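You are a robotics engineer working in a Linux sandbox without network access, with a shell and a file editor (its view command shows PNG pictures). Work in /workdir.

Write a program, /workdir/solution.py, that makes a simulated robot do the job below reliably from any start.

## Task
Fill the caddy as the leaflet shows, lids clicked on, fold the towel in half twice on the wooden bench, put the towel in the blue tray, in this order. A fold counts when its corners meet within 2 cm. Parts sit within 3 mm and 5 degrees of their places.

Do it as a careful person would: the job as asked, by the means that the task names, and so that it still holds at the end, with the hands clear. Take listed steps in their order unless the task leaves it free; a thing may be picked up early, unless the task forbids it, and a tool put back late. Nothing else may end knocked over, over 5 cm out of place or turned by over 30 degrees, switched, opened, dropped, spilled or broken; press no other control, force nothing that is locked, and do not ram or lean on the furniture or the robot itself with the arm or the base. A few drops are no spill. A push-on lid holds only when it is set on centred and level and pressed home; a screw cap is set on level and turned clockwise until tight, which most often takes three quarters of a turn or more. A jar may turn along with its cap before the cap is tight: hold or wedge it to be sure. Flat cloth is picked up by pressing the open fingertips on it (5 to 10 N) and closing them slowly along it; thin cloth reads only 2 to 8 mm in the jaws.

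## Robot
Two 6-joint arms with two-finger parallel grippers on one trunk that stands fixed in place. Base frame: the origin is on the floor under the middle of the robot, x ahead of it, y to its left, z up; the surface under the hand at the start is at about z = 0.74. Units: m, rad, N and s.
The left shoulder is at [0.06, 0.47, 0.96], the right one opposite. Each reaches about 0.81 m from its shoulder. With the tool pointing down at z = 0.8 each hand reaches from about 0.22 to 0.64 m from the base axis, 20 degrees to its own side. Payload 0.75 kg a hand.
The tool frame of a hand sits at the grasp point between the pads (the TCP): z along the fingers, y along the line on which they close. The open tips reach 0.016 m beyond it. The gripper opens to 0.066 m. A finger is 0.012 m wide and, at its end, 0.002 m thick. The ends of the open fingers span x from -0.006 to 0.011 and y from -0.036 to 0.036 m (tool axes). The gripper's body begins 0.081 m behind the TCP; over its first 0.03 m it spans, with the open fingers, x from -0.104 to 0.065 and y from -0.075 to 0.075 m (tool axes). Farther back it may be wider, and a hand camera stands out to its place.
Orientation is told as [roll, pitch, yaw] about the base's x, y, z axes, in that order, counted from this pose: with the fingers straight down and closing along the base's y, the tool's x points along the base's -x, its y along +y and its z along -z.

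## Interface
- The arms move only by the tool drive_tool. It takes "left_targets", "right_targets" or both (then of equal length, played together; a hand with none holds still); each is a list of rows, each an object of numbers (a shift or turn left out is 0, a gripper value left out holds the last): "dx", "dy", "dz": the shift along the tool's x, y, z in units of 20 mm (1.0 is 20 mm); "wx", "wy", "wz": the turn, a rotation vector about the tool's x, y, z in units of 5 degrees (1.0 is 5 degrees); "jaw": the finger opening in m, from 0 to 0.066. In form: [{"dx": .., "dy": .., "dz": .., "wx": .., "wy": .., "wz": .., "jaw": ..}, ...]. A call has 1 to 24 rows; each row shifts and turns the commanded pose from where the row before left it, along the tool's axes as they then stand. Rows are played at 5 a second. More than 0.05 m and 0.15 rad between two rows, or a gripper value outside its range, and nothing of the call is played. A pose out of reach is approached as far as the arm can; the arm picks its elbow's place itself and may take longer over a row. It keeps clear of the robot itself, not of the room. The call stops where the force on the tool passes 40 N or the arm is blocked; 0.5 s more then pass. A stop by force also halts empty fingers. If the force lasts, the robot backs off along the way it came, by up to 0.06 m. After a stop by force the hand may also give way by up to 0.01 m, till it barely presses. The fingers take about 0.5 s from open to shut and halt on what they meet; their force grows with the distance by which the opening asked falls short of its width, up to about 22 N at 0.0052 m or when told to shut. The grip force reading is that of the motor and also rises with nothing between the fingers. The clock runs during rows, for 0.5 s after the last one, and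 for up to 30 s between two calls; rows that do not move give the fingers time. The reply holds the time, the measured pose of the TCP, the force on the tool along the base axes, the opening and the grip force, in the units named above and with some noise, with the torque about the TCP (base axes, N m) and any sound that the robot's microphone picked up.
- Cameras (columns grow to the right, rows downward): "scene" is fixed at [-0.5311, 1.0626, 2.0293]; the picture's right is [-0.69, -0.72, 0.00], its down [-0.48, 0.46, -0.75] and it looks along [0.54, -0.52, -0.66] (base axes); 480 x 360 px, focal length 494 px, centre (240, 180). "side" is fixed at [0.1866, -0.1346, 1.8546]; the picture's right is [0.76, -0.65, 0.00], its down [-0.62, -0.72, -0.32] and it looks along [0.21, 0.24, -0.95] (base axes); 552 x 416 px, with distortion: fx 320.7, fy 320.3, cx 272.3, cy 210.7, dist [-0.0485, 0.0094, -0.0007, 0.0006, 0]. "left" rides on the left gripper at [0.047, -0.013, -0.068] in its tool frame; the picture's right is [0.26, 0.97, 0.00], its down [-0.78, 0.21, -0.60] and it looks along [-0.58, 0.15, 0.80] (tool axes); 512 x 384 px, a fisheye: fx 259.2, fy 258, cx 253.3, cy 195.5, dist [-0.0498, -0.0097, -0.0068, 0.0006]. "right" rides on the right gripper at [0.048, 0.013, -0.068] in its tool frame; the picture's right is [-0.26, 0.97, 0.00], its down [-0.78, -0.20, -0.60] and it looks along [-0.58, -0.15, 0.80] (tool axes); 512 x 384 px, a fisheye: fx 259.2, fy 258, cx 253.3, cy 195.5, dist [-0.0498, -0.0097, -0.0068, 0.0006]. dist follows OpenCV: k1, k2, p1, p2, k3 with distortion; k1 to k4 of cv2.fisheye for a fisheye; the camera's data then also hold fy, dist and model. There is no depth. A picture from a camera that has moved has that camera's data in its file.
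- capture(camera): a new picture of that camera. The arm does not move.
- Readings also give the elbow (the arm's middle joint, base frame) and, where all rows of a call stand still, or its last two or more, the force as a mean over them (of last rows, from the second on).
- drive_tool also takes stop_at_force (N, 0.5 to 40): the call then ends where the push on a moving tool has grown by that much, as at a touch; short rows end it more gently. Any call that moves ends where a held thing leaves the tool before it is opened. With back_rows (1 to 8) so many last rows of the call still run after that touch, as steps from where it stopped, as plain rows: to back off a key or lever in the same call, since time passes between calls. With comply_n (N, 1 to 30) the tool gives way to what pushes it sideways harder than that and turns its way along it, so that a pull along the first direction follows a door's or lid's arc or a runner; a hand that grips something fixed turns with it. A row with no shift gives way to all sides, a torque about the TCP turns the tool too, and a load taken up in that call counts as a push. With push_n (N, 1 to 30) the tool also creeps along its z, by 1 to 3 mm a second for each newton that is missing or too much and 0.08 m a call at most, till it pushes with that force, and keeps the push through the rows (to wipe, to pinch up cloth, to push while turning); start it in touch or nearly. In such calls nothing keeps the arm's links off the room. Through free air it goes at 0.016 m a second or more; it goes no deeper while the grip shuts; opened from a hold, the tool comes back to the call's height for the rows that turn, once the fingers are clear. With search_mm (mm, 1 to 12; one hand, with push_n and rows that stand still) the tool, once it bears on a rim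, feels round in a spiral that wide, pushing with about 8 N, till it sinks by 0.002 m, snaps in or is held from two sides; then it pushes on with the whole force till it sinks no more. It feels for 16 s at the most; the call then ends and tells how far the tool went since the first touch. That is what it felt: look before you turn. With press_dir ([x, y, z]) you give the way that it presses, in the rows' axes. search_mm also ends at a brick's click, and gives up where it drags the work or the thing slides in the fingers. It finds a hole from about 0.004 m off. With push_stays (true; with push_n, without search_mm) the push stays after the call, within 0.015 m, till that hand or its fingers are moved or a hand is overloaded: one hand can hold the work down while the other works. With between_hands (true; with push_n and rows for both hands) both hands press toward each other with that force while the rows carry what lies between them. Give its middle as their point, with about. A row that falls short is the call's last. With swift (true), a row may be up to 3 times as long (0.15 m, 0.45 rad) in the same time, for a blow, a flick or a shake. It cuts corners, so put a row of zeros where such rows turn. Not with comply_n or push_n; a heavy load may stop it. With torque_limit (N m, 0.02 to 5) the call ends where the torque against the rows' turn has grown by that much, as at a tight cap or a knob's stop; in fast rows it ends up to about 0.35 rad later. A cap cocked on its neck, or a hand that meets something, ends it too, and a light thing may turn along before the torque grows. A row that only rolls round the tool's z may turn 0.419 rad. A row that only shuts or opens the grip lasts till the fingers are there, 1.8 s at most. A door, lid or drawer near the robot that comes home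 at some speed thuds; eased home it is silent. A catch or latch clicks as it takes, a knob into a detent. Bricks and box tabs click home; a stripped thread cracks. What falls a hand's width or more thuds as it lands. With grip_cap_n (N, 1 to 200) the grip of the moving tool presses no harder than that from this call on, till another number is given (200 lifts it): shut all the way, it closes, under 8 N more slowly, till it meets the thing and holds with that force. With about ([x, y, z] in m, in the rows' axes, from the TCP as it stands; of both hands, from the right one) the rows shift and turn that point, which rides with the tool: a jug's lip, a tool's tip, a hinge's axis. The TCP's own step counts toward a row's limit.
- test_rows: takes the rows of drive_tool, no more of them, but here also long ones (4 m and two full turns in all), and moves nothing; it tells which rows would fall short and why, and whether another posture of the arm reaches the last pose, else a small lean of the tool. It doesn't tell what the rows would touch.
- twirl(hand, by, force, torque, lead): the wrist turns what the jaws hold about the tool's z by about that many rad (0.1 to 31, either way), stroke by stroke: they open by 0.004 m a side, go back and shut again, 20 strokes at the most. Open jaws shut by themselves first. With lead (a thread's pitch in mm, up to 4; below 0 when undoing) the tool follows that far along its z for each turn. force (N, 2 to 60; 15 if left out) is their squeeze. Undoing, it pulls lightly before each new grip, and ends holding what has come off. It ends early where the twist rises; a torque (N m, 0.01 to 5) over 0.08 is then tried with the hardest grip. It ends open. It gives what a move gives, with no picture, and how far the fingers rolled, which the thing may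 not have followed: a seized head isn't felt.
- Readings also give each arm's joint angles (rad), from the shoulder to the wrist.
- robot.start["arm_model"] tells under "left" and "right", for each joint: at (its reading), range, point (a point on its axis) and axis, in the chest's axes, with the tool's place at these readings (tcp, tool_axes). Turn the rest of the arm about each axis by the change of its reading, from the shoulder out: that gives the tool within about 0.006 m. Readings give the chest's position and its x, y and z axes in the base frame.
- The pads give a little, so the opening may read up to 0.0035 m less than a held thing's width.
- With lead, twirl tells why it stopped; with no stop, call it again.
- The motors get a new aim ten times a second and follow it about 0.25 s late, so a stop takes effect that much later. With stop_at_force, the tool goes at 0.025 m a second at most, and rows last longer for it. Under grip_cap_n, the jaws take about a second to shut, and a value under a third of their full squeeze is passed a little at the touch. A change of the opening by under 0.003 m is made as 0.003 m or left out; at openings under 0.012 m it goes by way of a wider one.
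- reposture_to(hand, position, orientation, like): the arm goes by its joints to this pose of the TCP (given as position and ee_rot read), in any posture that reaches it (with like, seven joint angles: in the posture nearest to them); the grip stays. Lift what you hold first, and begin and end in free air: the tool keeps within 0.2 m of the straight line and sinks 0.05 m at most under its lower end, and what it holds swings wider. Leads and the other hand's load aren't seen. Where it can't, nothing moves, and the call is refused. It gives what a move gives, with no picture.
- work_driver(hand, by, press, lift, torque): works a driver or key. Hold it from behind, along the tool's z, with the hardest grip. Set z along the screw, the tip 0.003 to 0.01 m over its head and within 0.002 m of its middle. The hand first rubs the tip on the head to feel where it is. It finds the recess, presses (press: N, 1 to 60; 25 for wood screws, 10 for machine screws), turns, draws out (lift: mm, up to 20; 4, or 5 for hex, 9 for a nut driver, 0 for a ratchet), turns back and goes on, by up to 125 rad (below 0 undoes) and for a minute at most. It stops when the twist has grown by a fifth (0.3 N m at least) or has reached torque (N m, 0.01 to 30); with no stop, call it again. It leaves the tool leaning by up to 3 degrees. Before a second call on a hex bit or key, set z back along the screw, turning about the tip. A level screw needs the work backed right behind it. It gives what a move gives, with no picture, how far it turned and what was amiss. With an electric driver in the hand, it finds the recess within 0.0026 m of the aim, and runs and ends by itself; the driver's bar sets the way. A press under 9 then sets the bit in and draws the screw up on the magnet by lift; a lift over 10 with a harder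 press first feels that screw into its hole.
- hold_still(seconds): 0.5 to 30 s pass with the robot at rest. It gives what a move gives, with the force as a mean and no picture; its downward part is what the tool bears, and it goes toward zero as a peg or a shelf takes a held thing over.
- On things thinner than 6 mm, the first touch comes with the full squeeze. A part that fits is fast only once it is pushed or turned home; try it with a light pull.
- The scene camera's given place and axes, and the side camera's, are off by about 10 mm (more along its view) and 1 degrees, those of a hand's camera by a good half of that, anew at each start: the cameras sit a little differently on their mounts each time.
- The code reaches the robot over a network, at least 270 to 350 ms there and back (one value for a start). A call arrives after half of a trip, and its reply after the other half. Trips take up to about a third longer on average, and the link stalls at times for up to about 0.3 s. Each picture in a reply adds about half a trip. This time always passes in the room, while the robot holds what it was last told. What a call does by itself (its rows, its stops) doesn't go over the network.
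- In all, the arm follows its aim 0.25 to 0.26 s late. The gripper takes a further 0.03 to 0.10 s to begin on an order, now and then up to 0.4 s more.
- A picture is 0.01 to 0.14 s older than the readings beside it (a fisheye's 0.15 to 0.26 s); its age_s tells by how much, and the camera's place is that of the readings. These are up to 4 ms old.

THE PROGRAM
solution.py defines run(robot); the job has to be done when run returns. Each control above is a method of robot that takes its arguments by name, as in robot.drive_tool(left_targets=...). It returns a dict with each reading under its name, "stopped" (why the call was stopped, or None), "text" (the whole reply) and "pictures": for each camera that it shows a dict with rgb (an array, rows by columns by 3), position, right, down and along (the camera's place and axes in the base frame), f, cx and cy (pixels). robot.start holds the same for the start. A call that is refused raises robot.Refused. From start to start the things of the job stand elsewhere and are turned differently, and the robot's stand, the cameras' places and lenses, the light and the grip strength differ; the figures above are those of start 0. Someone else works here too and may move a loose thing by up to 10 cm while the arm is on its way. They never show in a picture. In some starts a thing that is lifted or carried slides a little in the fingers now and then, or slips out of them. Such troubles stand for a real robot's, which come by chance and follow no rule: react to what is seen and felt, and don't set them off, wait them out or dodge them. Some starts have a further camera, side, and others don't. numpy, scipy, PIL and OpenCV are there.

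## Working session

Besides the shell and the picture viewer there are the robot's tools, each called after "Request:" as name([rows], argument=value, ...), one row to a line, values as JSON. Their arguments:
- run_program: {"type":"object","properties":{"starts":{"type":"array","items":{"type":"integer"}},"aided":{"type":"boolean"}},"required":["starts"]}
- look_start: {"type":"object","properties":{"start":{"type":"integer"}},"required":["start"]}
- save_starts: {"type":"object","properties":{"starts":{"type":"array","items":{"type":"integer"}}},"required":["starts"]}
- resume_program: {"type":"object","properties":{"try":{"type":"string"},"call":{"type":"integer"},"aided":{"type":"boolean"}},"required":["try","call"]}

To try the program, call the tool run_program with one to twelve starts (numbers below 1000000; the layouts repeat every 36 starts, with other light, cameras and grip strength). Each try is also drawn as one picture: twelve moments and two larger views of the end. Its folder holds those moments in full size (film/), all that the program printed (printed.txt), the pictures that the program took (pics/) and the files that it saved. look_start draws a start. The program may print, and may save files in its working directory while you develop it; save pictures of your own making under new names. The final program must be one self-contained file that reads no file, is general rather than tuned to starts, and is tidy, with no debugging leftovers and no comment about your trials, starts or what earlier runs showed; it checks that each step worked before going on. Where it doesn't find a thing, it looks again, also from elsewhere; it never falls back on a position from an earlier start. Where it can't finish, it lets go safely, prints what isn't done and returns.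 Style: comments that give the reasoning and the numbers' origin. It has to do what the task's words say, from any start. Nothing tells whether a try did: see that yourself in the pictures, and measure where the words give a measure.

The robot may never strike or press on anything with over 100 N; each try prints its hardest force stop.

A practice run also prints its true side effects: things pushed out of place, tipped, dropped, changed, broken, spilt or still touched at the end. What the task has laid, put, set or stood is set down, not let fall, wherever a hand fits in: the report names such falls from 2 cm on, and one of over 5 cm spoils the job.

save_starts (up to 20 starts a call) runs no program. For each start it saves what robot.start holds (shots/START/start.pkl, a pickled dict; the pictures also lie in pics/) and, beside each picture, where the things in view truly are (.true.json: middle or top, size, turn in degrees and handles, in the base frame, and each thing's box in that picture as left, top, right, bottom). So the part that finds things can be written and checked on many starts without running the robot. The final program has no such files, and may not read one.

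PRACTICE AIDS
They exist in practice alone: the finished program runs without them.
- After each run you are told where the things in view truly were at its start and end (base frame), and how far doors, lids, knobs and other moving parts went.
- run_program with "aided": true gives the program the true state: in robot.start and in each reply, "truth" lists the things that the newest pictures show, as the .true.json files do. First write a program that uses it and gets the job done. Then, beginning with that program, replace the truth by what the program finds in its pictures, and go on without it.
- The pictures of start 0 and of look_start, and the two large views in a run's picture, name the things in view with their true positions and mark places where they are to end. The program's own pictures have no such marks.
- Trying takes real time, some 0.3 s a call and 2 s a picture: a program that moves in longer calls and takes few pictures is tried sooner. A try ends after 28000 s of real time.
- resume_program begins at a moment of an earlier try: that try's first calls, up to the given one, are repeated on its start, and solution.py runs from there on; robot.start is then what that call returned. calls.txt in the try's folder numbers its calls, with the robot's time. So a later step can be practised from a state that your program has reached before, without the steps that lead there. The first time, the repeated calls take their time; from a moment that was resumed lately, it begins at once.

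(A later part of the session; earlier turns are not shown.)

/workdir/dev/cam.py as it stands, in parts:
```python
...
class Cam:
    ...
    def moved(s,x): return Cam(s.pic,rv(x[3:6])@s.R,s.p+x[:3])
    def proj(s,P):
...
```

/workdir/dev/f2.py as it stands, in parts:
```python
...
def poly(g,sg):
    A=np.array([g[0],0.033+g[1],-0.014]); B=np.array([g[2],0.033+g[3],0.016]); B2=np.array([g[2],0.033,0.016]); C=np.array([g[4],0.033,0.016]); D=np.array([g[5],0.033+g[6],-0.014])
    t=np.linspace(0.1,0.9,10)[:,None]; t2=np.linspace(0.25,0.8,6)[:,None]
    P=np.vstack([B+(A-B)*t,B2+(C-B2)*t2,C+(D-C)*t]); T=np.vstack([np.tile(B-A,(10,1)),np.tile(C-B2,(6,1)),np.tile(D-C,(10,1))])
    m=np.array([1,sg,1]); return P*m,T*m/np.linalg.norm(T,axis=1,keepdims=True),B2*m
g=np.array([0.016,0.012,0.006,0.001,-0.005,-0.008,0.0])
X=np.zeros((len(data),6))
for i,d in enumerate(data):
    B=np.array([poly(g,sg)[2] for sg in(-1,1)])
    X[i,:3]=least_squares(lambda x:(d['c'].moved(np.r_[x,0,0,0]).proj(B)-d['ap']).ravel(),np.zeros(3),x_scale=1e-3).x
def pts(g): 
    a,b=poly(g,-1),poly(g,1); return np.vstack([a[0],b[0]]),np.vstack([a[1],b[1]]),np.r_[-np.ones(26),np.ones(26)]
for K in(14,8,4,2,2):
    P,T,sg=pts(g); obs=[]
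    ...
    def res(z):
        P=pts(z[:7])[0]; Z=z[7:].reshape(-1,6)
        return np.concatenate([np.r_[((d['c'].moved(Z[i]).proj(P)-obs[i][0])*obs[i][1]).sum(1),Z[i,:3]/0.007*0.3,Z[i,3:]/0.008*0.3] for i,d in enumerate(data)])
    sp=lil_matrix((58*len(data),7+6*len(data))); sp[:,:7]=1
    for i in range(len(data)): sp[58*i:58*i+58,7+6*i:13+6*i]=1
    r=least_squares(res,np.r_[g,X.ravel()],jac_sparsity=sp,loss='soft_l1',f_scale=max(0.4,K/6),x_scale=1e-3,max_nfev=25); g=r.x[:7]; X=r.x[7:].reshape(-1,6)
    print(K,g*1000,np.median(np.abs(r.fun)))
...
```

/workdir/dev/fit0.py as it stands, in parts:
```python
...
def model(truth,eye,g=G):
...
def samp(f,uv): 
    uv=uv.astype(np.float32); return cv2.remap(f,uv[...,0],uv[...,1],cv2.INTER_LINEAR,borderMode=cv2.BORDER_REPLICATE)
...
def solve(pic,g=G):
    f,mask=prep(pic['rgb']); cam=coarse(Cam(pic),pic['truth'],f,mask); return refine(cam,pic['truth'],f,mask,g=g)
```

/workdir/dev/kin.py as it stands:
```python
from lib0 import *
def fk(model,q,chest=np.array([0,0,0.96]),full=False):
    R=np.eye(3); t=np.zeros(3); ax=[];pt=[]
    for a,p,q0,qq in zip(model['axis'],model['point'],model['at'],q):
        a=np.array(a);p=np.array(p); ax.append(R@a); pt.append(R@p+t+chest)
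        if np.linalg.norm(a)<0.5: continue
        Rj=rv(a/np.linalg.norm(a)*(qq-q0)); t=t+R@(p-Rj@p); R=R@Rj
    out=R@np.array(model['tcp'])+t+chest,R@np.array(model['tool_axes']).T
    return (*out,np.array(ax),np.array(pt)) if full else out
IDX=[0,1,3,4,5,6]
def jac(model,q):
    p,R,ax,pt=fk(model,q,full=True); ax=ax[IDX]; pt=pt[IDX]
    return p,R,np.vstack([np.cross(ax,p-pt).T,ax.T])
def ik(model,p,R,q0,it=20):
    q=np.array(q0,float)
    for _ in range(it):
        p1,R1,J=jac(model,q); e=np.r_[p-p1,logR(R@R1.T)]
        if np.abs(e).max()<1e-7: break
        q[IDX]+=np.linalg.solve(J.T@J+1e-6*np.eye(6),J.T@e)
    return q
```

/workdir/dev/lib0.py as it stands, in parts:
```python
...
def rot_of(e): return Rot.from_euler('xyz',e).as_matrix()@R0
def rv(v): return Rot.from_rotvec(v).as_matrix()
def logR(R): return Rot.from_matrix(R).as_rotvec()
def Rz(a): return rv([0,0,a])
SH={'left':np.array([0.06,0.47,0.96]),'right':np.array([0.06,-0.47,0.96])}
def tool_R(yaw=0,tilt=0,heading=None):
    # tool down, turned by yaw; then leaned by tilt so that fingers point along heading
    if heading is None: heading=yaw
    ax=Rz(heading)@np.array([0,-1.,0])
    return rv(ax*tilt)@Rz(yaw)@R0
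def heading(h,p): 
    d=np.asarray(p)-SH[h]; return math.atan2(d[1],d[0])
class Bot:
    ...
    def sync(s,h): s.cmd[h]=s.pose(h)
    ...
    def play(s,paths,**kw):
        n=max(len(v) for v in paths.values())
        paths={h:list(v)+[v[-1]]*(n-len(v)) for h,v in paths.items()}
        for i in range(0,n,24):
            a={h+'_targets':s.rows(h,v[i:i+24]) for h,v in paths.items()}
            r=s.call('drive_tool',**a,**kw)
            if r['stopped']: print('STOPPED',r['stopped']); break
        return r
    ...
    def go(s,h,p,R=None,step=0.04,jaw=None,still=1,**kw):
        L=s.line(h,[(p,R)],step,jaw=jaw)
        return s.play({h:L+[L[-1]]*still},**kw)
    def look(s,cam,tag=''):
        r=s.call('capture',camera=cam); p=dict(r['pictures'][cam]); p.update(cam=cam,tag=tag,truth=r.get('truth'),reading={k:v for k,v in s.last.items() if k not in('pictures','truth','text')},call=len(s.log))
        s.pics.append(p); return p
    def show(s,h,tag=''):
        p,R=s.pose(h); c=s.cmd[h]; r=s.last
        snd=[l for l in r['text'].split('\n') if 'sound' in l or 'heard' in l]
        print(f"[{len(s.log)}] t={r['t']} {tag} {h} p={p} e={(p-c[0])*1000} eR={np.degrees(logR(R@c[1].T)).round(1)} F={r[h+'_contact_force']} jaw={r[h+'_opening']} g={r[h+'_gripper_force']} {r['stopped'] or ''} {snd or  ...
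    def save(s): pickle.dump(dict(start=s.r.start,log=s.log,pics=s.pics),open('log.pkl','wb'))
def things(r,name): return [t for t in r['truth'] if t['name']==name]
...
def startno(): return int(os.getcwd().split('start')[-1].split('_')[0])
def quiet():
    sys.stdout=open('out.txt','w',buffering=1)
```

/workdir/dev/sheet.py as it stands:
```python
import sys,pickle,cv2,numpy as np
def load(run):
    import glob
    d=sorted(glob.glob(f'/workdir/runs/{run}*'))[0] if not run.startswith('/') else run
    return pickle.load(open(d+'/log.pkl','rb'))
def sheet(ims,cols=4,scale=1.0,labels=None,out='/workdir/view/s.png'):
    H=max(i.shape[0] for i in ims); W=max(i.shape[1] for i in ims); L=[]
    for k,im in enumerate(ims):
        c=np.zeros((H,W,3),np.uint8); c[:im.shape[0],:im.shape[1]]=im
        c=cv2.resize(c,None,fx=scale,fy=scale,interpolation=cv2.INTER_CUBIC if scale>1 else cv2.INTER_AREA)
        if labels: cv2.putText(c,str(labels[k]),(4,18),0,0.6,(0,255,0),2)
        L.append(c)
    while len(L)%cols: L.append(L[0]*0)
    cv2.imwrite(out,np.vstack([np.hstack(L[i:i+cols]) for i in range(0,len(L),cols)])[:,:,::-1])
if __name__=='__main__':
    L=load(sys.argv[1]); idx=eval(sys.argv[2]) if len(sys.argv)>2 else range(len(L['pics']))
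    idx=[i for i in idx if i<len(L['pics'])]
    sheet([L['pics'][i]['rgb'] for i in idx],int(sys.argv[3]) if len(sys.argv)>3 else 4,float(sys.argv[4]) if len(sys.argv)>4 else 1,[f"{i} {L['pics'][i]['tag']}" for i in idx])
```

View /workdir/view/s.png

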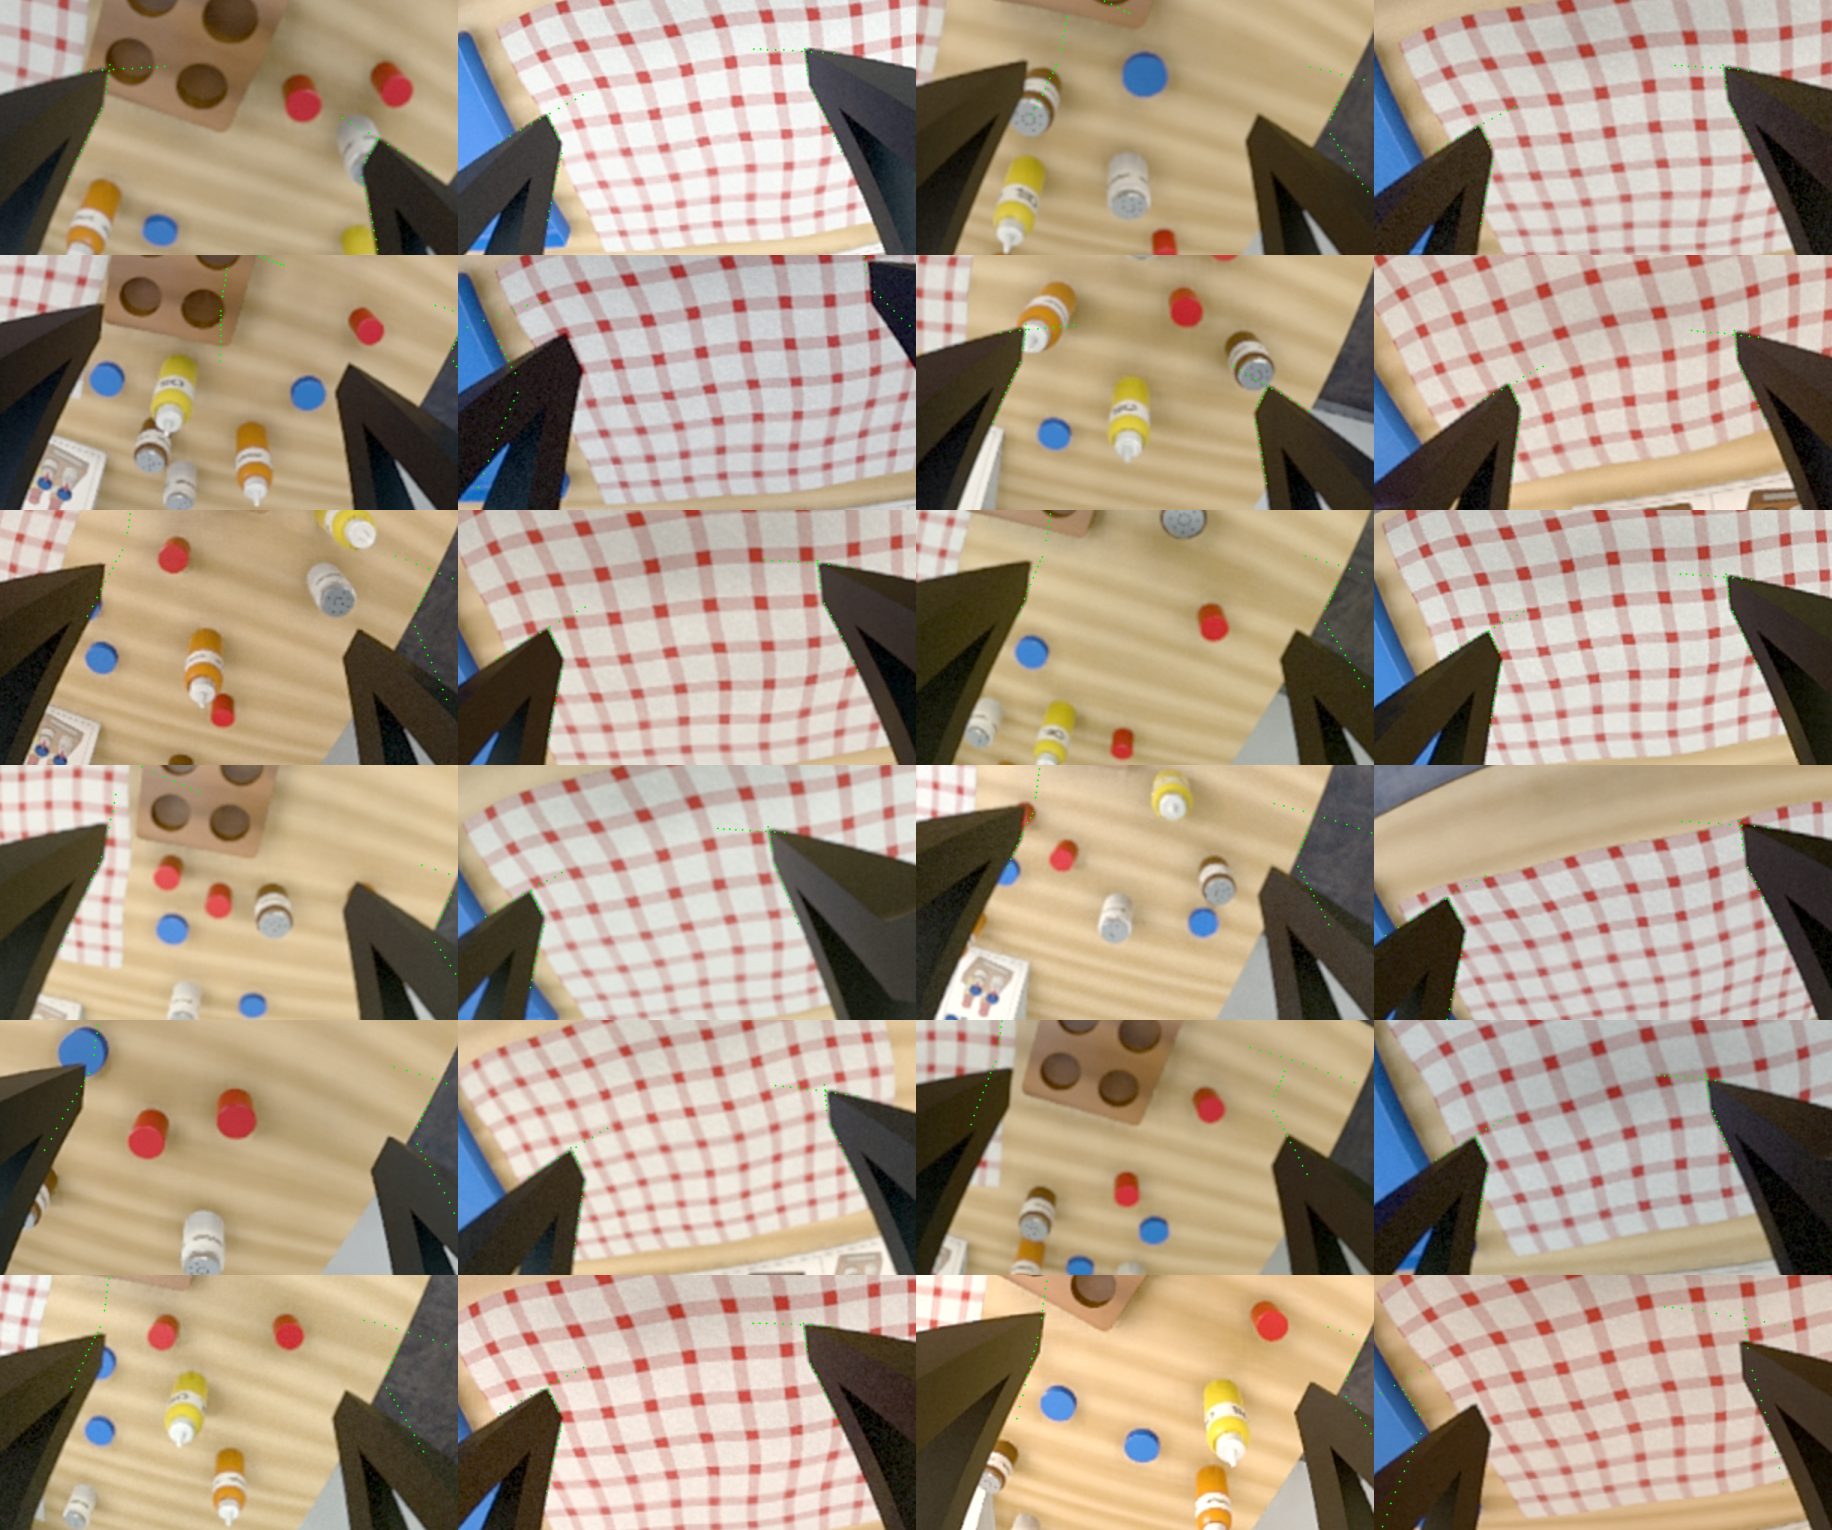

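```bash
cd /workdir; python3 - <<'E'
import re
s=open('dev/f2.py').read()
s=s.replace("g=np.array([0.016,0.012,0.006,0.001,-0.005,-0.008,0.0])","g=np.array([0.012,0.022,0.006,0.001,-0.005,-0.007,0.0])")
s=s.replace("B=np.array([g[2],0.033+g[3],0.016])","B=np.array([g[2],0.034,0.016])")
a=s.index("for i,d in enumerate(data):\n    B="); b=s.index("def pts")
s=s[:a]+s[b:]
s=s.replace("for K in(14,8,4,2,2):","""r_=np.arange(-0.024,0.0241,0.002); Gd=np.stack(np.meshgrid(r_,r_,np.arange(-0.03,0.0301,0.003)),-1).reshape(-1,3)
for i,d in enumerate(data):
    P,T,sg=pts(g); k=np.r_[0:3,10:16:2,16:22:2]; k=np.r_[k,k+26]; P,T,sg=P[k],T[k],sg[k]; c=d['c']; uv=c.proj(P); t=c.proj(P+T*1e-3)-uv; t/=np.linalg.norm(t,axis=1,keepdims=True); n=np.c_[-t[:,1],t[:,0]]*sg[:,None]
    U=c.proj(P[None]-Gd[:,None]); v=np.log(cv2.GaussianBlur(d['v'],(0,0),1.5)+15)
    X[i,:3]=Gd[np.argmax((samp(v,U+4*n)-samp(v,U-4*n)).sum(1))]
for K in(10,6,4,2,2):""")
s=s.replace("Z[i,:3]/0.007*0.3,Z[i,3:]/0.008*0.3","Z[i,:3]/0.007*0.3,Z[i,3:]/0.008*2")
s=s.replace("loss='soft_l1',f_scale=max(0.4,K/6)","loss='soft_l1',f_scale=max(1,K/3)")
open('dev/f2.py','w').write(s)
E
cd dev; time python3 f2.py
```

```text
10 [ 14.1275  11.4126   7.7663   1.      -2.3331 -11.6493   2.5553] 0.16890396606234032
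6 [ 14.2858  13.8258   8.1915   1.      -1.7487 -12.188    2.7601] 0.1464917769511257
4 [ 14.4408  14.0827   8.4021   1.      -1.5279 -11.9889   2.7497] 0.14215323917974365
2 [ 14.5898  14.047    8.5431   1.      -1.3806 -11.8735   2.7622] 0.14018516259689473
2 [ 14.6653  14.0324   8.6136   1.      -1.3119 -11.7818   2.7523] 0.14012127053702242
mean [-0.2041 -0.1421  0.3322 -0.2243  0.0211  0.0648] 
std [4.6629 3.8292 5.753  2.4133 1.063  5.6225] 
max [13.9003 11.2037 14.2448  7.3865  3.4832 16.2076]
[ 0.01 -0.08  0.01 -0.02 -0.    0.01  0.03  0.08  0.06  0.14 -0.05  0.01 -0.02  0.01 -0.02 -0.02  0.02  0.07 -0.02  0.02  0.02 -0.01  0.03 -0.02  0.02 -0.01  0.08  0.07  0.01 -0.04 -0.03 -0.02 -0.01
 -0.02 -0.01 -0.02  0.07  0.04  0.   -0.   -0.01 -0.01 -0.02 -0.02 -0.04 -0.04 -0.02  0.01  0.   -0.    0.02 -0.01 -0.03  0.02  0.03 -0.06 -0.04  0.11]
0 left [ -0.852   -2.7246   8.57     1.9554   0.1229 -13.2381]
0 right [-2.7652  2.1064  1.428  -2.1704 -1.9131  7.2418]
1 left [ 5.0156  0.6395 -9.5014 -3.486   0.1821  3.6107]
1 right [ 3.1662  0.9551 -2.6062 -0.8589  0.9684  2.5113]
2 left [ 0.1374  2.1456 -4.6389 -0.0621 -0.2147 -1.8764]
2 right [-13.9003 -11.2037  10.607   -0.4631  -2.1778  10.6135]
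3 left [ 5.2108 -0.6857 -2.0048 -0.1061 -0.7433 -0.6331]
3 right [10.553  -3.6013 -9.4456  0.3661 -0.5784  0.278 ]
real	1m2.437s
user	0m54.218s
sys	0m1.666s
```

View /workdir/view/s.png

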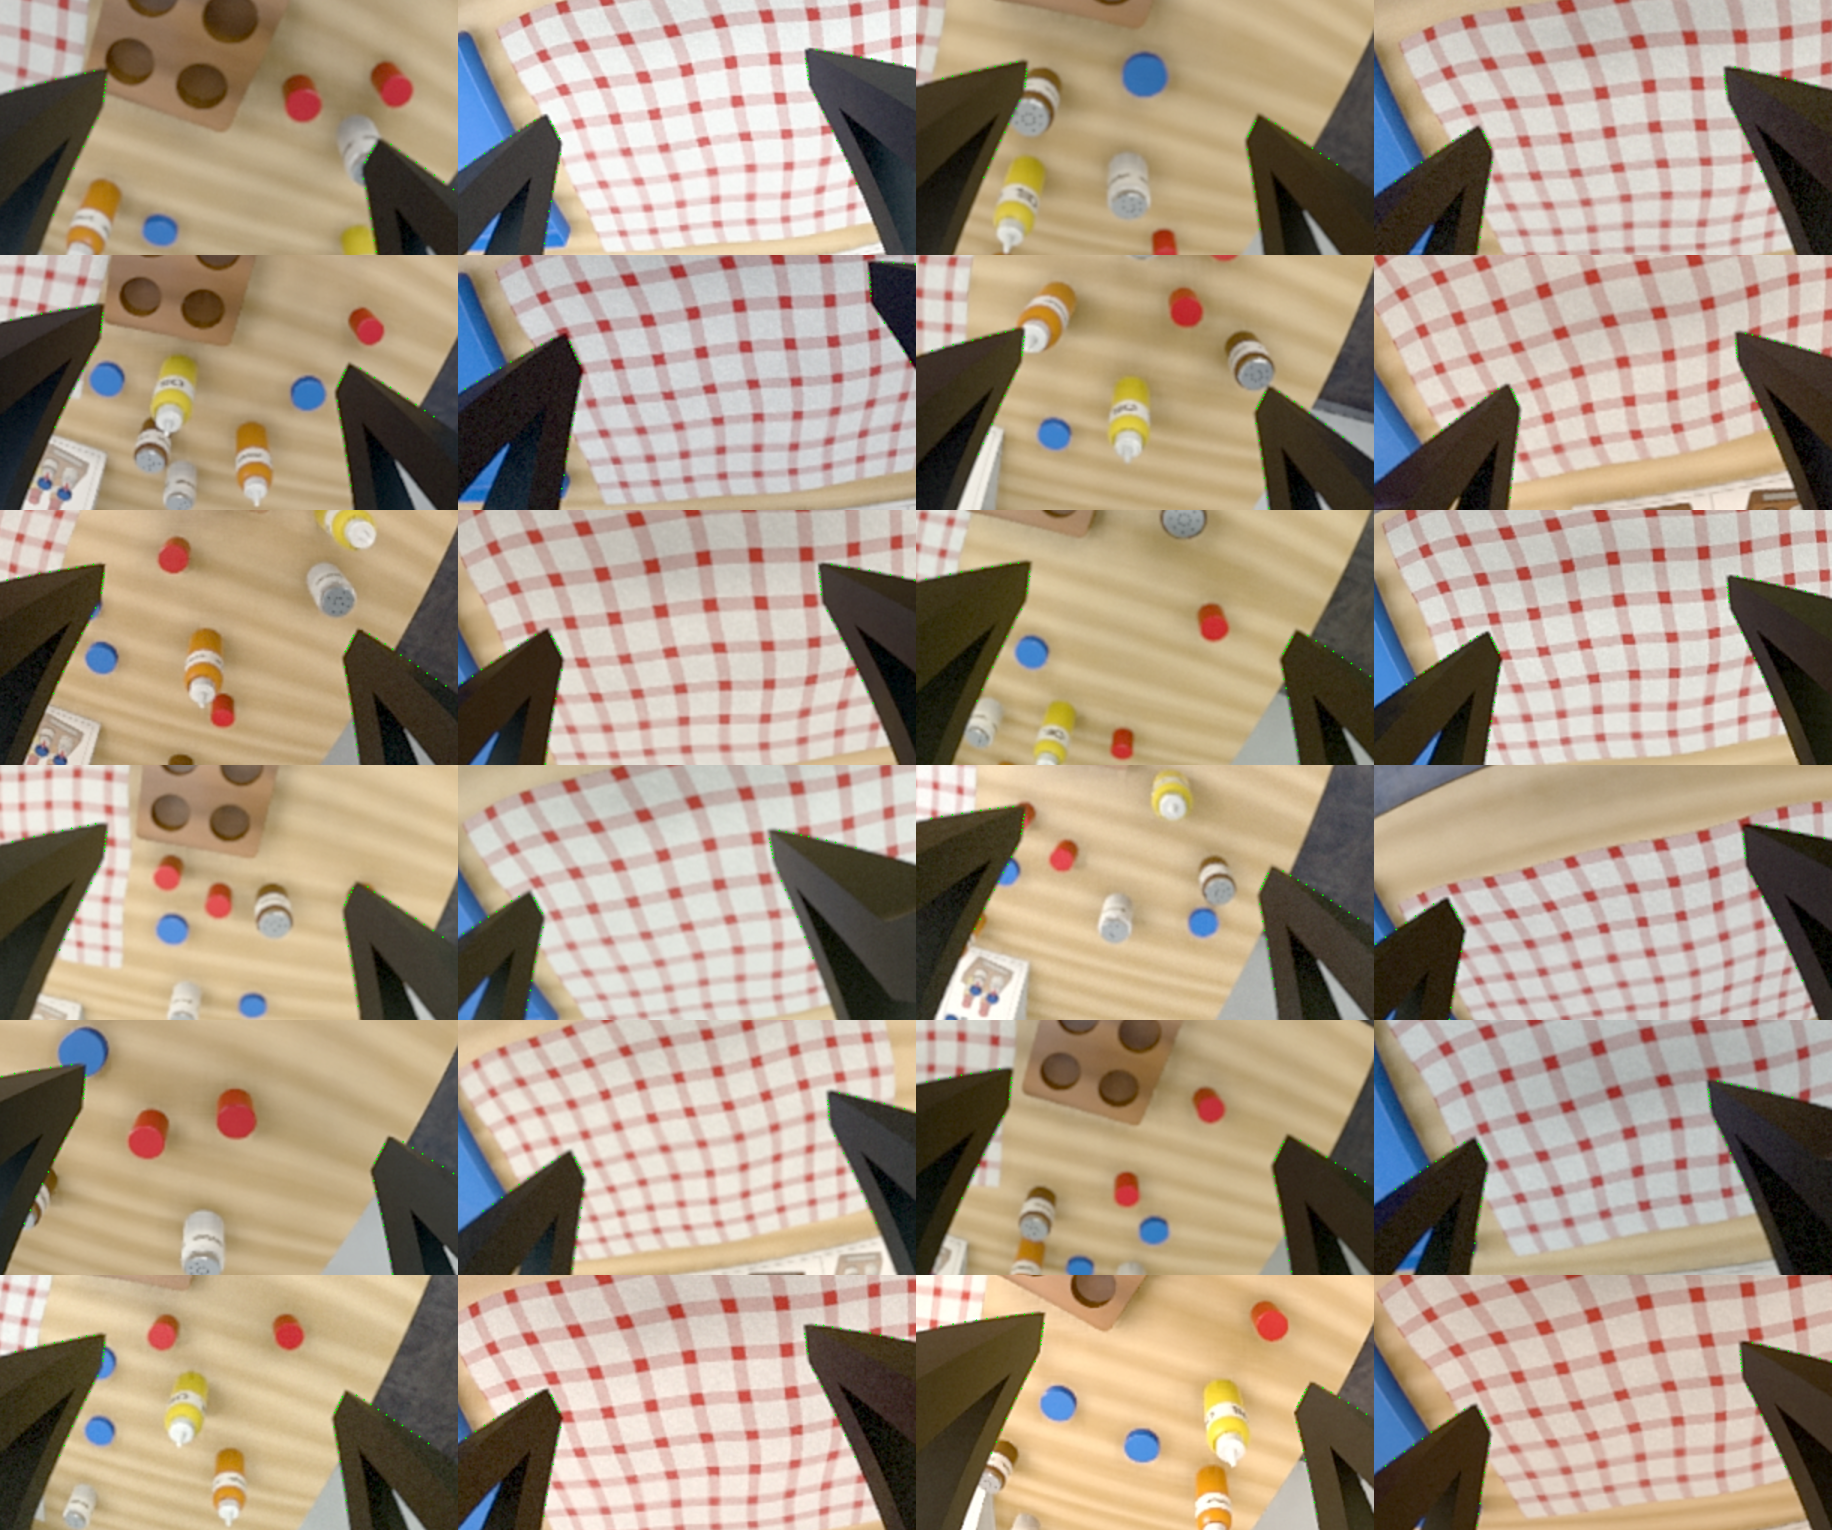

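```bash
cd /workdir; cat > dev/aid.py <<'E'
from cam import *
import fit0
from fit0 import samp
from kin import *
from scipy.optimize import least_squares
D=math.radians
def finger_pts(jaw=0.066):
    A=np.array([0.01467,0.01403,-0.014]); B=np.array([0.00861,0.001,0.016]); B2=np.array([0.00861,0,0.016]); C=np.array([-0.00131,0,0.016]); E=np.array([-0.01178,0.00275,-0.014])
    t=np.linspace(0.1,0.9,10)[:,None]; t2=np.linspace(0.25,0.8,6)[:,None]
    P=np.vstack([B+(A-B)*t,B2+(C-B2)*t2,C+(E-C)*t])+[0,jaw/2,0]; T=np.vstack([np.tile(B-A,(10,1)),np.tile(C-B2,(6,1)),np.tile(E-C,(10,1))])
    T/=np.linalg.norm(T,axis=1,keepdims=True); m=np.array([1,-1,1])
    return np.vstack([P*m,P]),np.vstack([T*m,T]),np.r_[-np.ones(26),np.ones(26)]
def nominal(pic,h):
    s=1 if h=='left' else -1
    R=np.array([[0.256*s,0.967,0],[-0.776,0.205*s,-0.596],[-0.576,0.153*s,0.803]]).T; u,_,vt=np.linalg.svd(R)
    return Cam(pic,u@vt,np.array([0.0475,-0.0126*s,-0.0685]))
def mount(pic,h):
    c=nominal(pic,h); v=cv2.GaussianBlur(pic['rgb'].astype(np.float32),(0,0),0.7).max(-1); P,T,sg=finger_pts()
    def nor(c):
        uv=c.proj(P); t=c.proj(P+T*1e-3)-uv; t/=np.linalg.norm(t,axis=1,keepdims=True); return uv,np.c_[-t[:,1],t[:,0]]*sg[:,None]
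    r_=np.arange(-0.02,0.0201,0.002); Gd=np.stack(np.meshgrid(r_,r_,np.arange(-0.024,0.0241,0.003)),-1).reshape(-1,3)
    uv,n=nor(c); U=c.proj(P[None,::2]-Gd[:,None]); lv=np.log(cv2.GaussianBlur(v,(0,0),1.5)+15)
    x=np.r_[Gd[np.argmax((samp(lv,U+4*n[::2])-samp(lv,U-4*n[::2])).sum(1))],0,0,0]
    for K in(8,4,2):
        uv,n=nor(c.moved(x)); s=np.arange(-K-1.5,K+1.51,0.25); pr=samp(v,uv[:,None]+n[:,None]*s[None,:,None]); gr=(pr[:,6:]-pr[:,:-6])/(pr[:,:-6]+60)**0.3; s=s[3:-3]
        tg=uv+n*s[np.argmax(gr,1)][:,None]
        x=least_squares(lambda x:np.r_[((c.moved(x).proj(P)-tg)*n).sum(1),x[:3]/0.007*0.3,x[3:]/0.008*2],x,loss='soft_l1',x_scale=1e-3).x
    c=c.moved(x); return c.p,c.R
class Aid(Bot):
    def __init__(s,robot,cal=None):
        super().__init__(robot); s.off={h:np.zeros(7) for h in SH}
        if cal: s.model,s.mount,s.off=cal; s.truth={}
        else:
            s.model=robot.start['arm_model']; s.mount={h:mount(robot.start['pictures'][h],h) for h in SH}
    def corr(s,h,q,off=None):
        q=np.array(q); p0,R0_=fk(s.model[h],q); p1,R1=fk(s.model[h],q+(s.off[h] if off is None else off)); return p1-p0,R1@R0_.T
    def true(s,h,r=None,off=None):
        r=r or s.last; dp,dR=s.corr(h,r[h+'_joint angles'],off); return np.array(r[h+'_position'])+dp,dR@rot_of(r[h+'_ee_rot'])
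    def aim(s,h,p,R):
        q=ik(s.model[h],np.array(p),R,s.last[h+'_joint angles']); dp,dR=s.corr(h,q,-s.off[h]); return np.array(p)+dp,dR@R
    def to(s,h,p,R,step=0.04,still=1,**kw): return s.go(h,*s.aim(h,p,R),step=step,still=still,**kw)
    def fix(s,h,p,R,n=2,tol=0.001):
        for i in range(n):
            a,A=s.true(h); c=s.cmd[h]
            if np.linalg.norm(p-a)<tol: break
            s.go(h,c[0]+(p-a),R@A.T@c[1])
    def shift(s,h,d,**kw): return s.go(h,s.cmd[h][0]+np.array(d),**kw)
    def grip(s,h,j,n=2,**kw): return s.play({h:[(*s.cmd[h],j)]*n},**kw)
    def cam(s,pic):
        h=pic['cam']; p,R=s.true(h,pic['reading']); m=s.mount[h]; return Cam(pic,R@m[1],p+R@m[0])
    def calibrate(s,h='left'):
        obs=[]
        for p,R in [((0.33,0.42,1.05),tool_R()),((0.5,0.42,1.0),tool_R(0,D(10))),((0.31,0.38,0.97),tool_R(D(40))),((0.33,0.42,0.95),tool_R(D(-40),D(15),0))]:
            s.go(h,np.array(p),R); pic=s.look(h,'cal'); c,good,n,med=fit0.solve(pic); print('cal',good,n,med)
            if good>0.6*n: obs.append((pic,c))
        m=s.mount[h]
        def res(x):
            o=np.zeros(7); o[IDX]=x[:6]; out=[x[:6]/0.04,x[6:]/0.008]
            for pic,c in obs:
                p,R=s.true(h,pic['reading'],o); out+=[(p+R@m[0]-c.p)/0.002,logR(R@m[1]@rv(x[6:])@c.R.T)/0.007]
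            return np.concatenate(out)
        r=least_squares(res,np.zeros(9),x_scale=0.01); s.off[h][IDX]=r.x[:6]; s.mount[h]=(m[0],m[1]@rv(r.x[6:])); print('offsets',np.degrees(r.x),'res',r.fun[9:].reshape(-1,6).round(1))
        pickle.dump((s.model,s.mount,s.off),open(f'/workdir/dev/cal_{startno()}.pkl','wb'))
    def near(s,name,p):
        L=things(s.last,name)
        return min(L,key=lambda t:np.linalg.norm(np.array(t['centre'][:2])-p[:2])) if L else None
    def tell(s,h,tag,name=None,at=None):
        p,R=s.true(h); s.show(h,tag); t=name and s.near(name,p if at is None else at)
        if t: print('      true tcp',p,name,t['centre'],'tilt',t['tilt'],t.get('foot_top_z'),'' if at is None else ('off',((np.array(t['centre'][:2])-at[:2])*1000).round(1)),{k:v for k,v in t.items() if k not in('name','centre','size','yaw','tilt','foot_top_z')})
def holes(t):
    c=np.array(t['centre']); R=Rz(D(t['yaw']+90))
    return {n:c+R@[a*0.031,b*0.031,0.015] for n,a,b in(('syrup bottle',1,1),('oil bottle',1,-1),('sugar shaker',-1,1),('cocoa shaker',-1,-1))}
E
cat > solution.py <<'E'
import sys; sys.path.insert(0,'/workdir/dev')
from aid import *
def run(robot):
    quiet(); b=Aid(robot); n=startno(); h='left'
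    try:
        b.calibrate(); T=[p for p in b.pics][0]['truth']; T={'truth':T}
        H=holes(things(T,'topping caddy')[0]); up=np.array([0,0,1.])
        def pick(name,c,z,tilt):
            R=tool_R(heading(h,c),D(tilt)); g=np.array([c[0],c[1],z])-R[:,0]*0.002
            b.to(h,np.r_[b.true(h)[0][:2],0.97],b.true(h)[1]); b.to(h,np.r_[g[:2],0.97],R,jaw=0.066)
            b.to(h,g+up*0.06,R); b.fix(h,g+up*0.06,R,1); b.look(h,'pre '+name); b.shift(h,-up*0.05,step=0.02); b.fix(h,g,R,2); b.look(h,'at'); b.tell(h,'at',name,c)
            b.grip(h,0.0,3); b.tell(h,'closed',name,c); b.shift(h,up*(0.14),step=0.03); b.look(h,'held'); b.tell(h,'lifted',name,c)
        def over(name,hole,zc,tilt,err):
            p,_=b.true(h); t=b.near(name,p); R=tool_R(0,D(tilt)); dz=p[2]-t['centre'][2]
            b.to(h,np.r_[hole[:2],p[2]+0.02],R); g=np.r_[hole[:2],zc+dz]
            b.to(h,g+up*0.02,R); b.fix(h,g+up*0.02,R,1); b.look(h,'over'); b.tell(h,'over',name,hole)
            for i in range(4):
                t=b.near(name,hole); e=np.r_[hole[:2]+err,zc]-t['centre']
                if i and np.linalg.norm(e[:2])<0.0012: break
                b.shift(h,e); b.look(h,'over'); b.tell(h,'over',name,hole)
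        def let_go(name,hole):
            b.grip(h,0.052,3); b.tell(h,'open',name,hole); b.shift(h,up*0.06); b.look(h,'after'); b.tell(h,'after',name,hole)
        err={0:[0,0],36:[0.003,0],72:[0,0.003],108:[-0.002,-0.002]}[n]; err=np.array(err)
        for name,z,tilt,half in(('syrup bottle',0.815,15,0.059),('sugar shaker',0.785,15,0.032)):
            pick(name,np.array(things(T,name)[0]['centre']),z,tilt); over(name,H[name],0.775+half,tilt,err)
            pd=[float(v) for v in b.cmd[h][1].T@-up]
            r=b.play({h:[b.cmd[h]]*10},push_n=8,search_mm=5,press_dir=pd); print(r['text']); b.sync(h); b.look(h,'in'); b.tell(h,'in',name,H[name])
            let_go(name,H[name])
        for name,on,z,tilt,half in(('bottle lid','syrup bottle',0.764,15,0.017),('shaker lid','sugar shaker',0.758,15,0.007)):
            c=min((np.array(t['centre']) for t in things(T,name)),key=lambda c:c[0]); t=b.near(on,H[on]); at=np.array(t['centre']); top=t['foot_top_z'][1]
            pick(name,c,z,tilt); over(name,at,top+half+0.005,tilt,err*0.7)
            pd=[float(v) for v in b.cmd[h][1].T@-up]
            for f in(5,15,25):
                r=b.play({h:[b.cmd[h]]*15},push_n=f,press_dir=pd); print(r['text']); b.look(h,'in'); b.tell(h,f'push {f}',name,at)
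            b.sync(h); let_go(name,at)
    finally: b.save()
E
```

```text
(no output)
```

Request:
run_program(starts=[0,36,72,108], aided=true)

```text
start 0: the program ran to its end; ended at 205 s after 122 calls; force stops 0; side effects: none; picture: runs/008_start0/film.png
truly, at the start (base frame, m): topping caddy middle [0.378, 0.372, 0.755], turned -93.0 degrees; syrup bottle middle [0.579, 0.334, 0.799], turned -173.0 degrees; oil bottle middle [0.547, 0.628, 0.799], turned -78.0 degrees; sugar shaker middle [0.42, 0.554, 0.772], turned -99.0 degrees; cocoa shaker middle [0.645, 0.557, 0.772], turned 7.0 degrees; bottle lid middle [0.398, 0.484, 0.757], turned -155.0 degrees; bottle lid middle [0.356, 0.554, 0.757], turned 43.0 degrees; shaker lid middle [0.754, 0.345, 0.747], turned -170.0 degrees; shaker lid middle [0.609, 0.406, 0.747], turned -11.0 degrees; towel middle [0.452, 0.054, 0.741], its own corners [[0.286, -0.179, 0.741], [0.604, -0.183, 0.741], [0.611, 0.279, 0.741], [0.294, 0.282, 0.743]], 100% lying open; wooden bench top [0.56, 0.05, 0.74], turned -90.0 degrees; blue tray top [0.415, -0.315, 0.745], turned -90.0 degrees; blue tray middle [0.415, -0.315, 0.755], turned -90.0 degrees
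truly, at the end (base frame, m): topping caddy middle [0.379, 0.365, 0.755], turned -93.0 degrees; syrup bottle middle [0.411, 0.395, 0.807], turned -170.0 degrees; oil bottle middle [0.547, 0.628, 0.799], turned -78.0 degrees; sugar shaker middle [0.349, 0.398, 0.78], turned -107.0 degrees; cocoa shaker middle [0.645, 0.557, 0.772], turned 7.0 degrees; bottle lid middle [0.398, 0.484, 0.757], turned -155.0 degrees; bottle lid middle [0.411, 0.395, 0.854], turned 22.0 degrees; shaker lid middle [0.754, 0.345, 0.747], turned -170.0 degrees; shaker lid middle [0.668, 0.463, 0.747], turned -8.0 degrees; towel middle [0.452, 0.054, 0.741], its own corners [[0.286, -0.179, 0.741], [0.604, -0.183, 0.741], [0.611, 0.279, 0.741], [0.294, 0.282, 0.743]], 100% lying open; wooden bench top [0.56, 0.05, 0.74], turned -90.0 degrees; blue tray top [0.415, -0.315, 0.745], turned -90.0 degrees; blue tray middle [0.415, -0.315, 0.755], turned -90.0 degrees

start 36: the program ran to its end; ended at 192 s after 118 calls; force stops 0; side effects: oil bottle lid is still touched; picture: runs/008_start36/film.png
truly, at the start (base frame, m): topping caddy middle [0.378, 0.372, 0.755], turned -93.0 degrees; syrup bottle middle [0.579, 0.334, 0.799], turned -173.0 degrees; oil bottle middle [0.546, 0.628, 0.799], turned -78.0 degrees; sugar shaker middle [0.42, 0.554, 0.772], turned -99.0 degrees; cocoa shaker middle [0.645, 0.557, 0.772], turned 7.0 degrees; bottle lid middle [0.398, 0.484, 0.757], turned -155.0 degrees; bottle lid middle [0.355, 0.554, 0.757], turned 43.0 degrees; shaker lid middle [0.754, 0.345, 0.747], turned -170.0 degrees; shaker lid middle [0.609, 0.406, 0.747], turned -11.0 degrees; towel middle [0.452, 0.054, 0.741], its own corners [[0.286, -0.179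, 0.741], [0.604, -0.183, 0.741], [0.611, 0.279, 0.741], [0.294, 0.282, 0.743]], 100% lying open; wooden bench top [0.56, 0.05, 0.74], turned -90.0 degrees; blue tray top [0.415, -0.315, 0.745], turned -90.0 degrees; blue tray middle [0.415, -0.315, 0.755], turned -90.0 degrees
truly, at the end (base frame, m): topping caddy middle [0.326, 0.393, 0.755], turned -68.0 degrees; syrup bottle middle [0.342, 0.434, 0.808], turned -135.0 degrees; oil bottle middle [0.546, 0.628, 0.799], turned -78.0 degrees; sugar shaker middle [0.306, 0.407, 0.802], turned -89.0 degrees; cocoa shaker middle [0.645, 0.557, 0.772], turned 7.0 degrees; bottle lid middle [0.398, 0.484, 0.757], turned -155.0 degrees; bottle lid middle [0.34, 0.434, 0.855], turned 37.0 degrees; shaker lid middle [0.754, 0.345, 0.747], turned -170.0 degrees; shaker lid middle [0.39, 0.4, 0.777], turned -3.0 degrees; towel middle [0.452, 0.054, 0.741], its own corners [[0.286, -0.179, 0.741], [0.604, -0.183, 0.741], [0.611, 0.279, 0.741], [0.294, 0.282, 0.743]], 100% lying open; wooden bench top [0.56, 0.05, 0.74], turned -90.0 degrees; blue tray top [0.415, -0.315, 0.745], turned -90.0 degrees; blue tray middle [0.415, -0.315, 0.755], turned -90.0 degrees

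start 72: the program ran to its end; ended at 179 s after 124 calls; force stops 0; side effects: none; picture: runs/008_start72/film.png
truly, at the start (base frame, m): topping caddy middle [0.378, 0.372, 0.755], turned -93.0 degrees; syrup bottle middle [0.579, 0.334, 0.799], turned -173.0 degrees; oil bottle middle [0.546, 0.628, 0.799], turned -78.0 degrees; sugar shaker middle [0.42, 0.554, 0.772], turned -99.0 degrees; cocoa shaker middle [0.645, 0.557, 0.772], turned 7.0 degrees; bottle lid middle [0.398, 0.484, 0.757], turned -155.0 degrees; bottle lid middle [0.355, 0.554, 0.757], turned 43.0 degrees; shaker lid middle [0.754, 0.345, 0.747], turned -170.0 degrees; shaker lid middle [0.609, 0.406, 0.747], turned -11.0 degrees; towel middle [0.452, 0.054, 0.741], its own corners [[0.286, -0.179, 0.741], [0.604, -0.183, 0.741], [0.611, 0.279, 0.741], [0.294, 0.282, 0.743]], 100% lying open; wooden bench top [0.56, 0.05, 0.74], turned -90.0 degrees; blue tray top [0.415, -0.315, 0.745], turned -90.0 degrees; blue tray middle [0.415, -0.315, 0.755], turned -90.0 degrees
truly, at the end (base frame, m): topping caddy middle [0.348, 0.365, 0.755], turned -88.0 degrees; syrup bottle middle [0.377, 0.396, 0.807], turned -150.0 degrees; oil bottle middle [0.546, 0.628, 0.799], turned -78.0 degrees; sugar shaker middle [0.311, 0.415, 0.802], turned -103.0 degrees; cocoa shaker middle [0.645, 0.557, 0.772], turned 7.0 degrees; bottle lid middle [0.398, 0.484, 0.757], turned -155.0 degrees; bottle lid middle [0.373, 0.39, 0.86], turned 53.0 degrees; shaker lid middle [0.754, 0.345, 0.747], turned -170.0 degrees; shaker lid middle [0.354, 0.429, 0.777], turned -22.0 degrees; towel middle [0.452, 0.054, 0.741], its own corners [[0.286, -0.179, 0.741], [0.604, -0.183,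 0.741], [0.611, 0.279, 0.741], [0.294, 0.282, 0.743]], 100% lying open; wooden bench top [0.56, 0.05, 0.74], turned -90.0 degrees; blue tray top [0.415, -0.315, 0.745], turned -90.0 degrees; blue tray middle [0.415, -0.315, 0.755], turned -90.0 degrees

start 108: the program ran to its end; ended at 205 s after 122 calls; force stops 0; side effects: none; picture: runs/008_start108/film.png
truly, at the start (base frame, m): topping caddy middle [0.378, 0.372, 0.755], turned -93.0 degrees; syrup bottle middle [0.579, 0.334, 0.799], turned -173.0 degrees; oil bottle middle [0.546, 0.628, 0.799], turned -78.0 degrees; sugar shaker middle [0.42, 0.554, 0.772], turned -99.0 degrees; cocoa shaker middle [0.645, 0.557, 0.772], turned 7.0 degrees; bottle lid middle [0.398, 0.484, 0.757], turned -155.0 degrees; bottle lid middle [0.355, 0.554, 0.757], turned 43.0 degrees; shaker lid middle [0.754, 0.345, 0.747], turned -170.0 degrees; shaker lid middle [0.609, 0.406, 0.747], turned -11.0 degrees; towel middle [0.452, 0.054, 0.741], its own corners [[0.286, -0.179, 0.741], [0.604, -0.183, 0.741], [0.611, 0.279, 0.741], [0.294, 0.282, 0.743]], 100% lying open; wooden bench top [0.56, 0.05, 0.74], turned -90.0 degrees; blue tray top [0.415, -0.315, 0.745], turned -90.0 degrees; blue tray middle [0.415, -0.315, 0.755], turned -90.0 degrees; topping set leaflet middle [0.769, 0.044, 0.873], turned -84.0 degrees
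truly, at the end (base frame, m): topping caddy middle [0.379, 0.375, 0.755], turned -94.0 degrees; syrup bottle middle [0.411, 0.403, 0.807], turned -170.0 degrees; oil bottle middle [0.546, 0.628, 0.799], turned -78.0 degrees; sugar shaker middle [0.35, 0.407, 0.78], turned -114.0 degrees; cocoa shaker middle [0.645, 0.557, 0.772], turned 7.0 degrees; bottle lid middle [0.398, 0.484, 0.757], turned -155.0 degrees; bottle lid middle [0.411, 0.403, 0.854], turned 23.0 degrees; shaker lid middle [0.754, 0.345, 0.747], turned -170.0 degrees; shaker lid middle [0.35, 0.407, 0.812], turned -12.0 degrees; towel middle [0.452, 0.054, 0.741], its own corners [[0.286, -0.179, 0.741], [0.604, -0.183, 0.741], [0.611, 0.279, 0.741], [0.294, 0.282, 0.743]], 100% lying open; wooden bench top [0.56, 0.05, 0.74], turned -90.0 degrees; blue tray top [0.415, -0.315, 0.745], turned -90.0 degrees; blue tray middle [0.415, -0.315, 0.755], turned -90.0 degrees; topping set leaflet middle [0.769, 0.044, 0.873], turned -84.0 degrees
```

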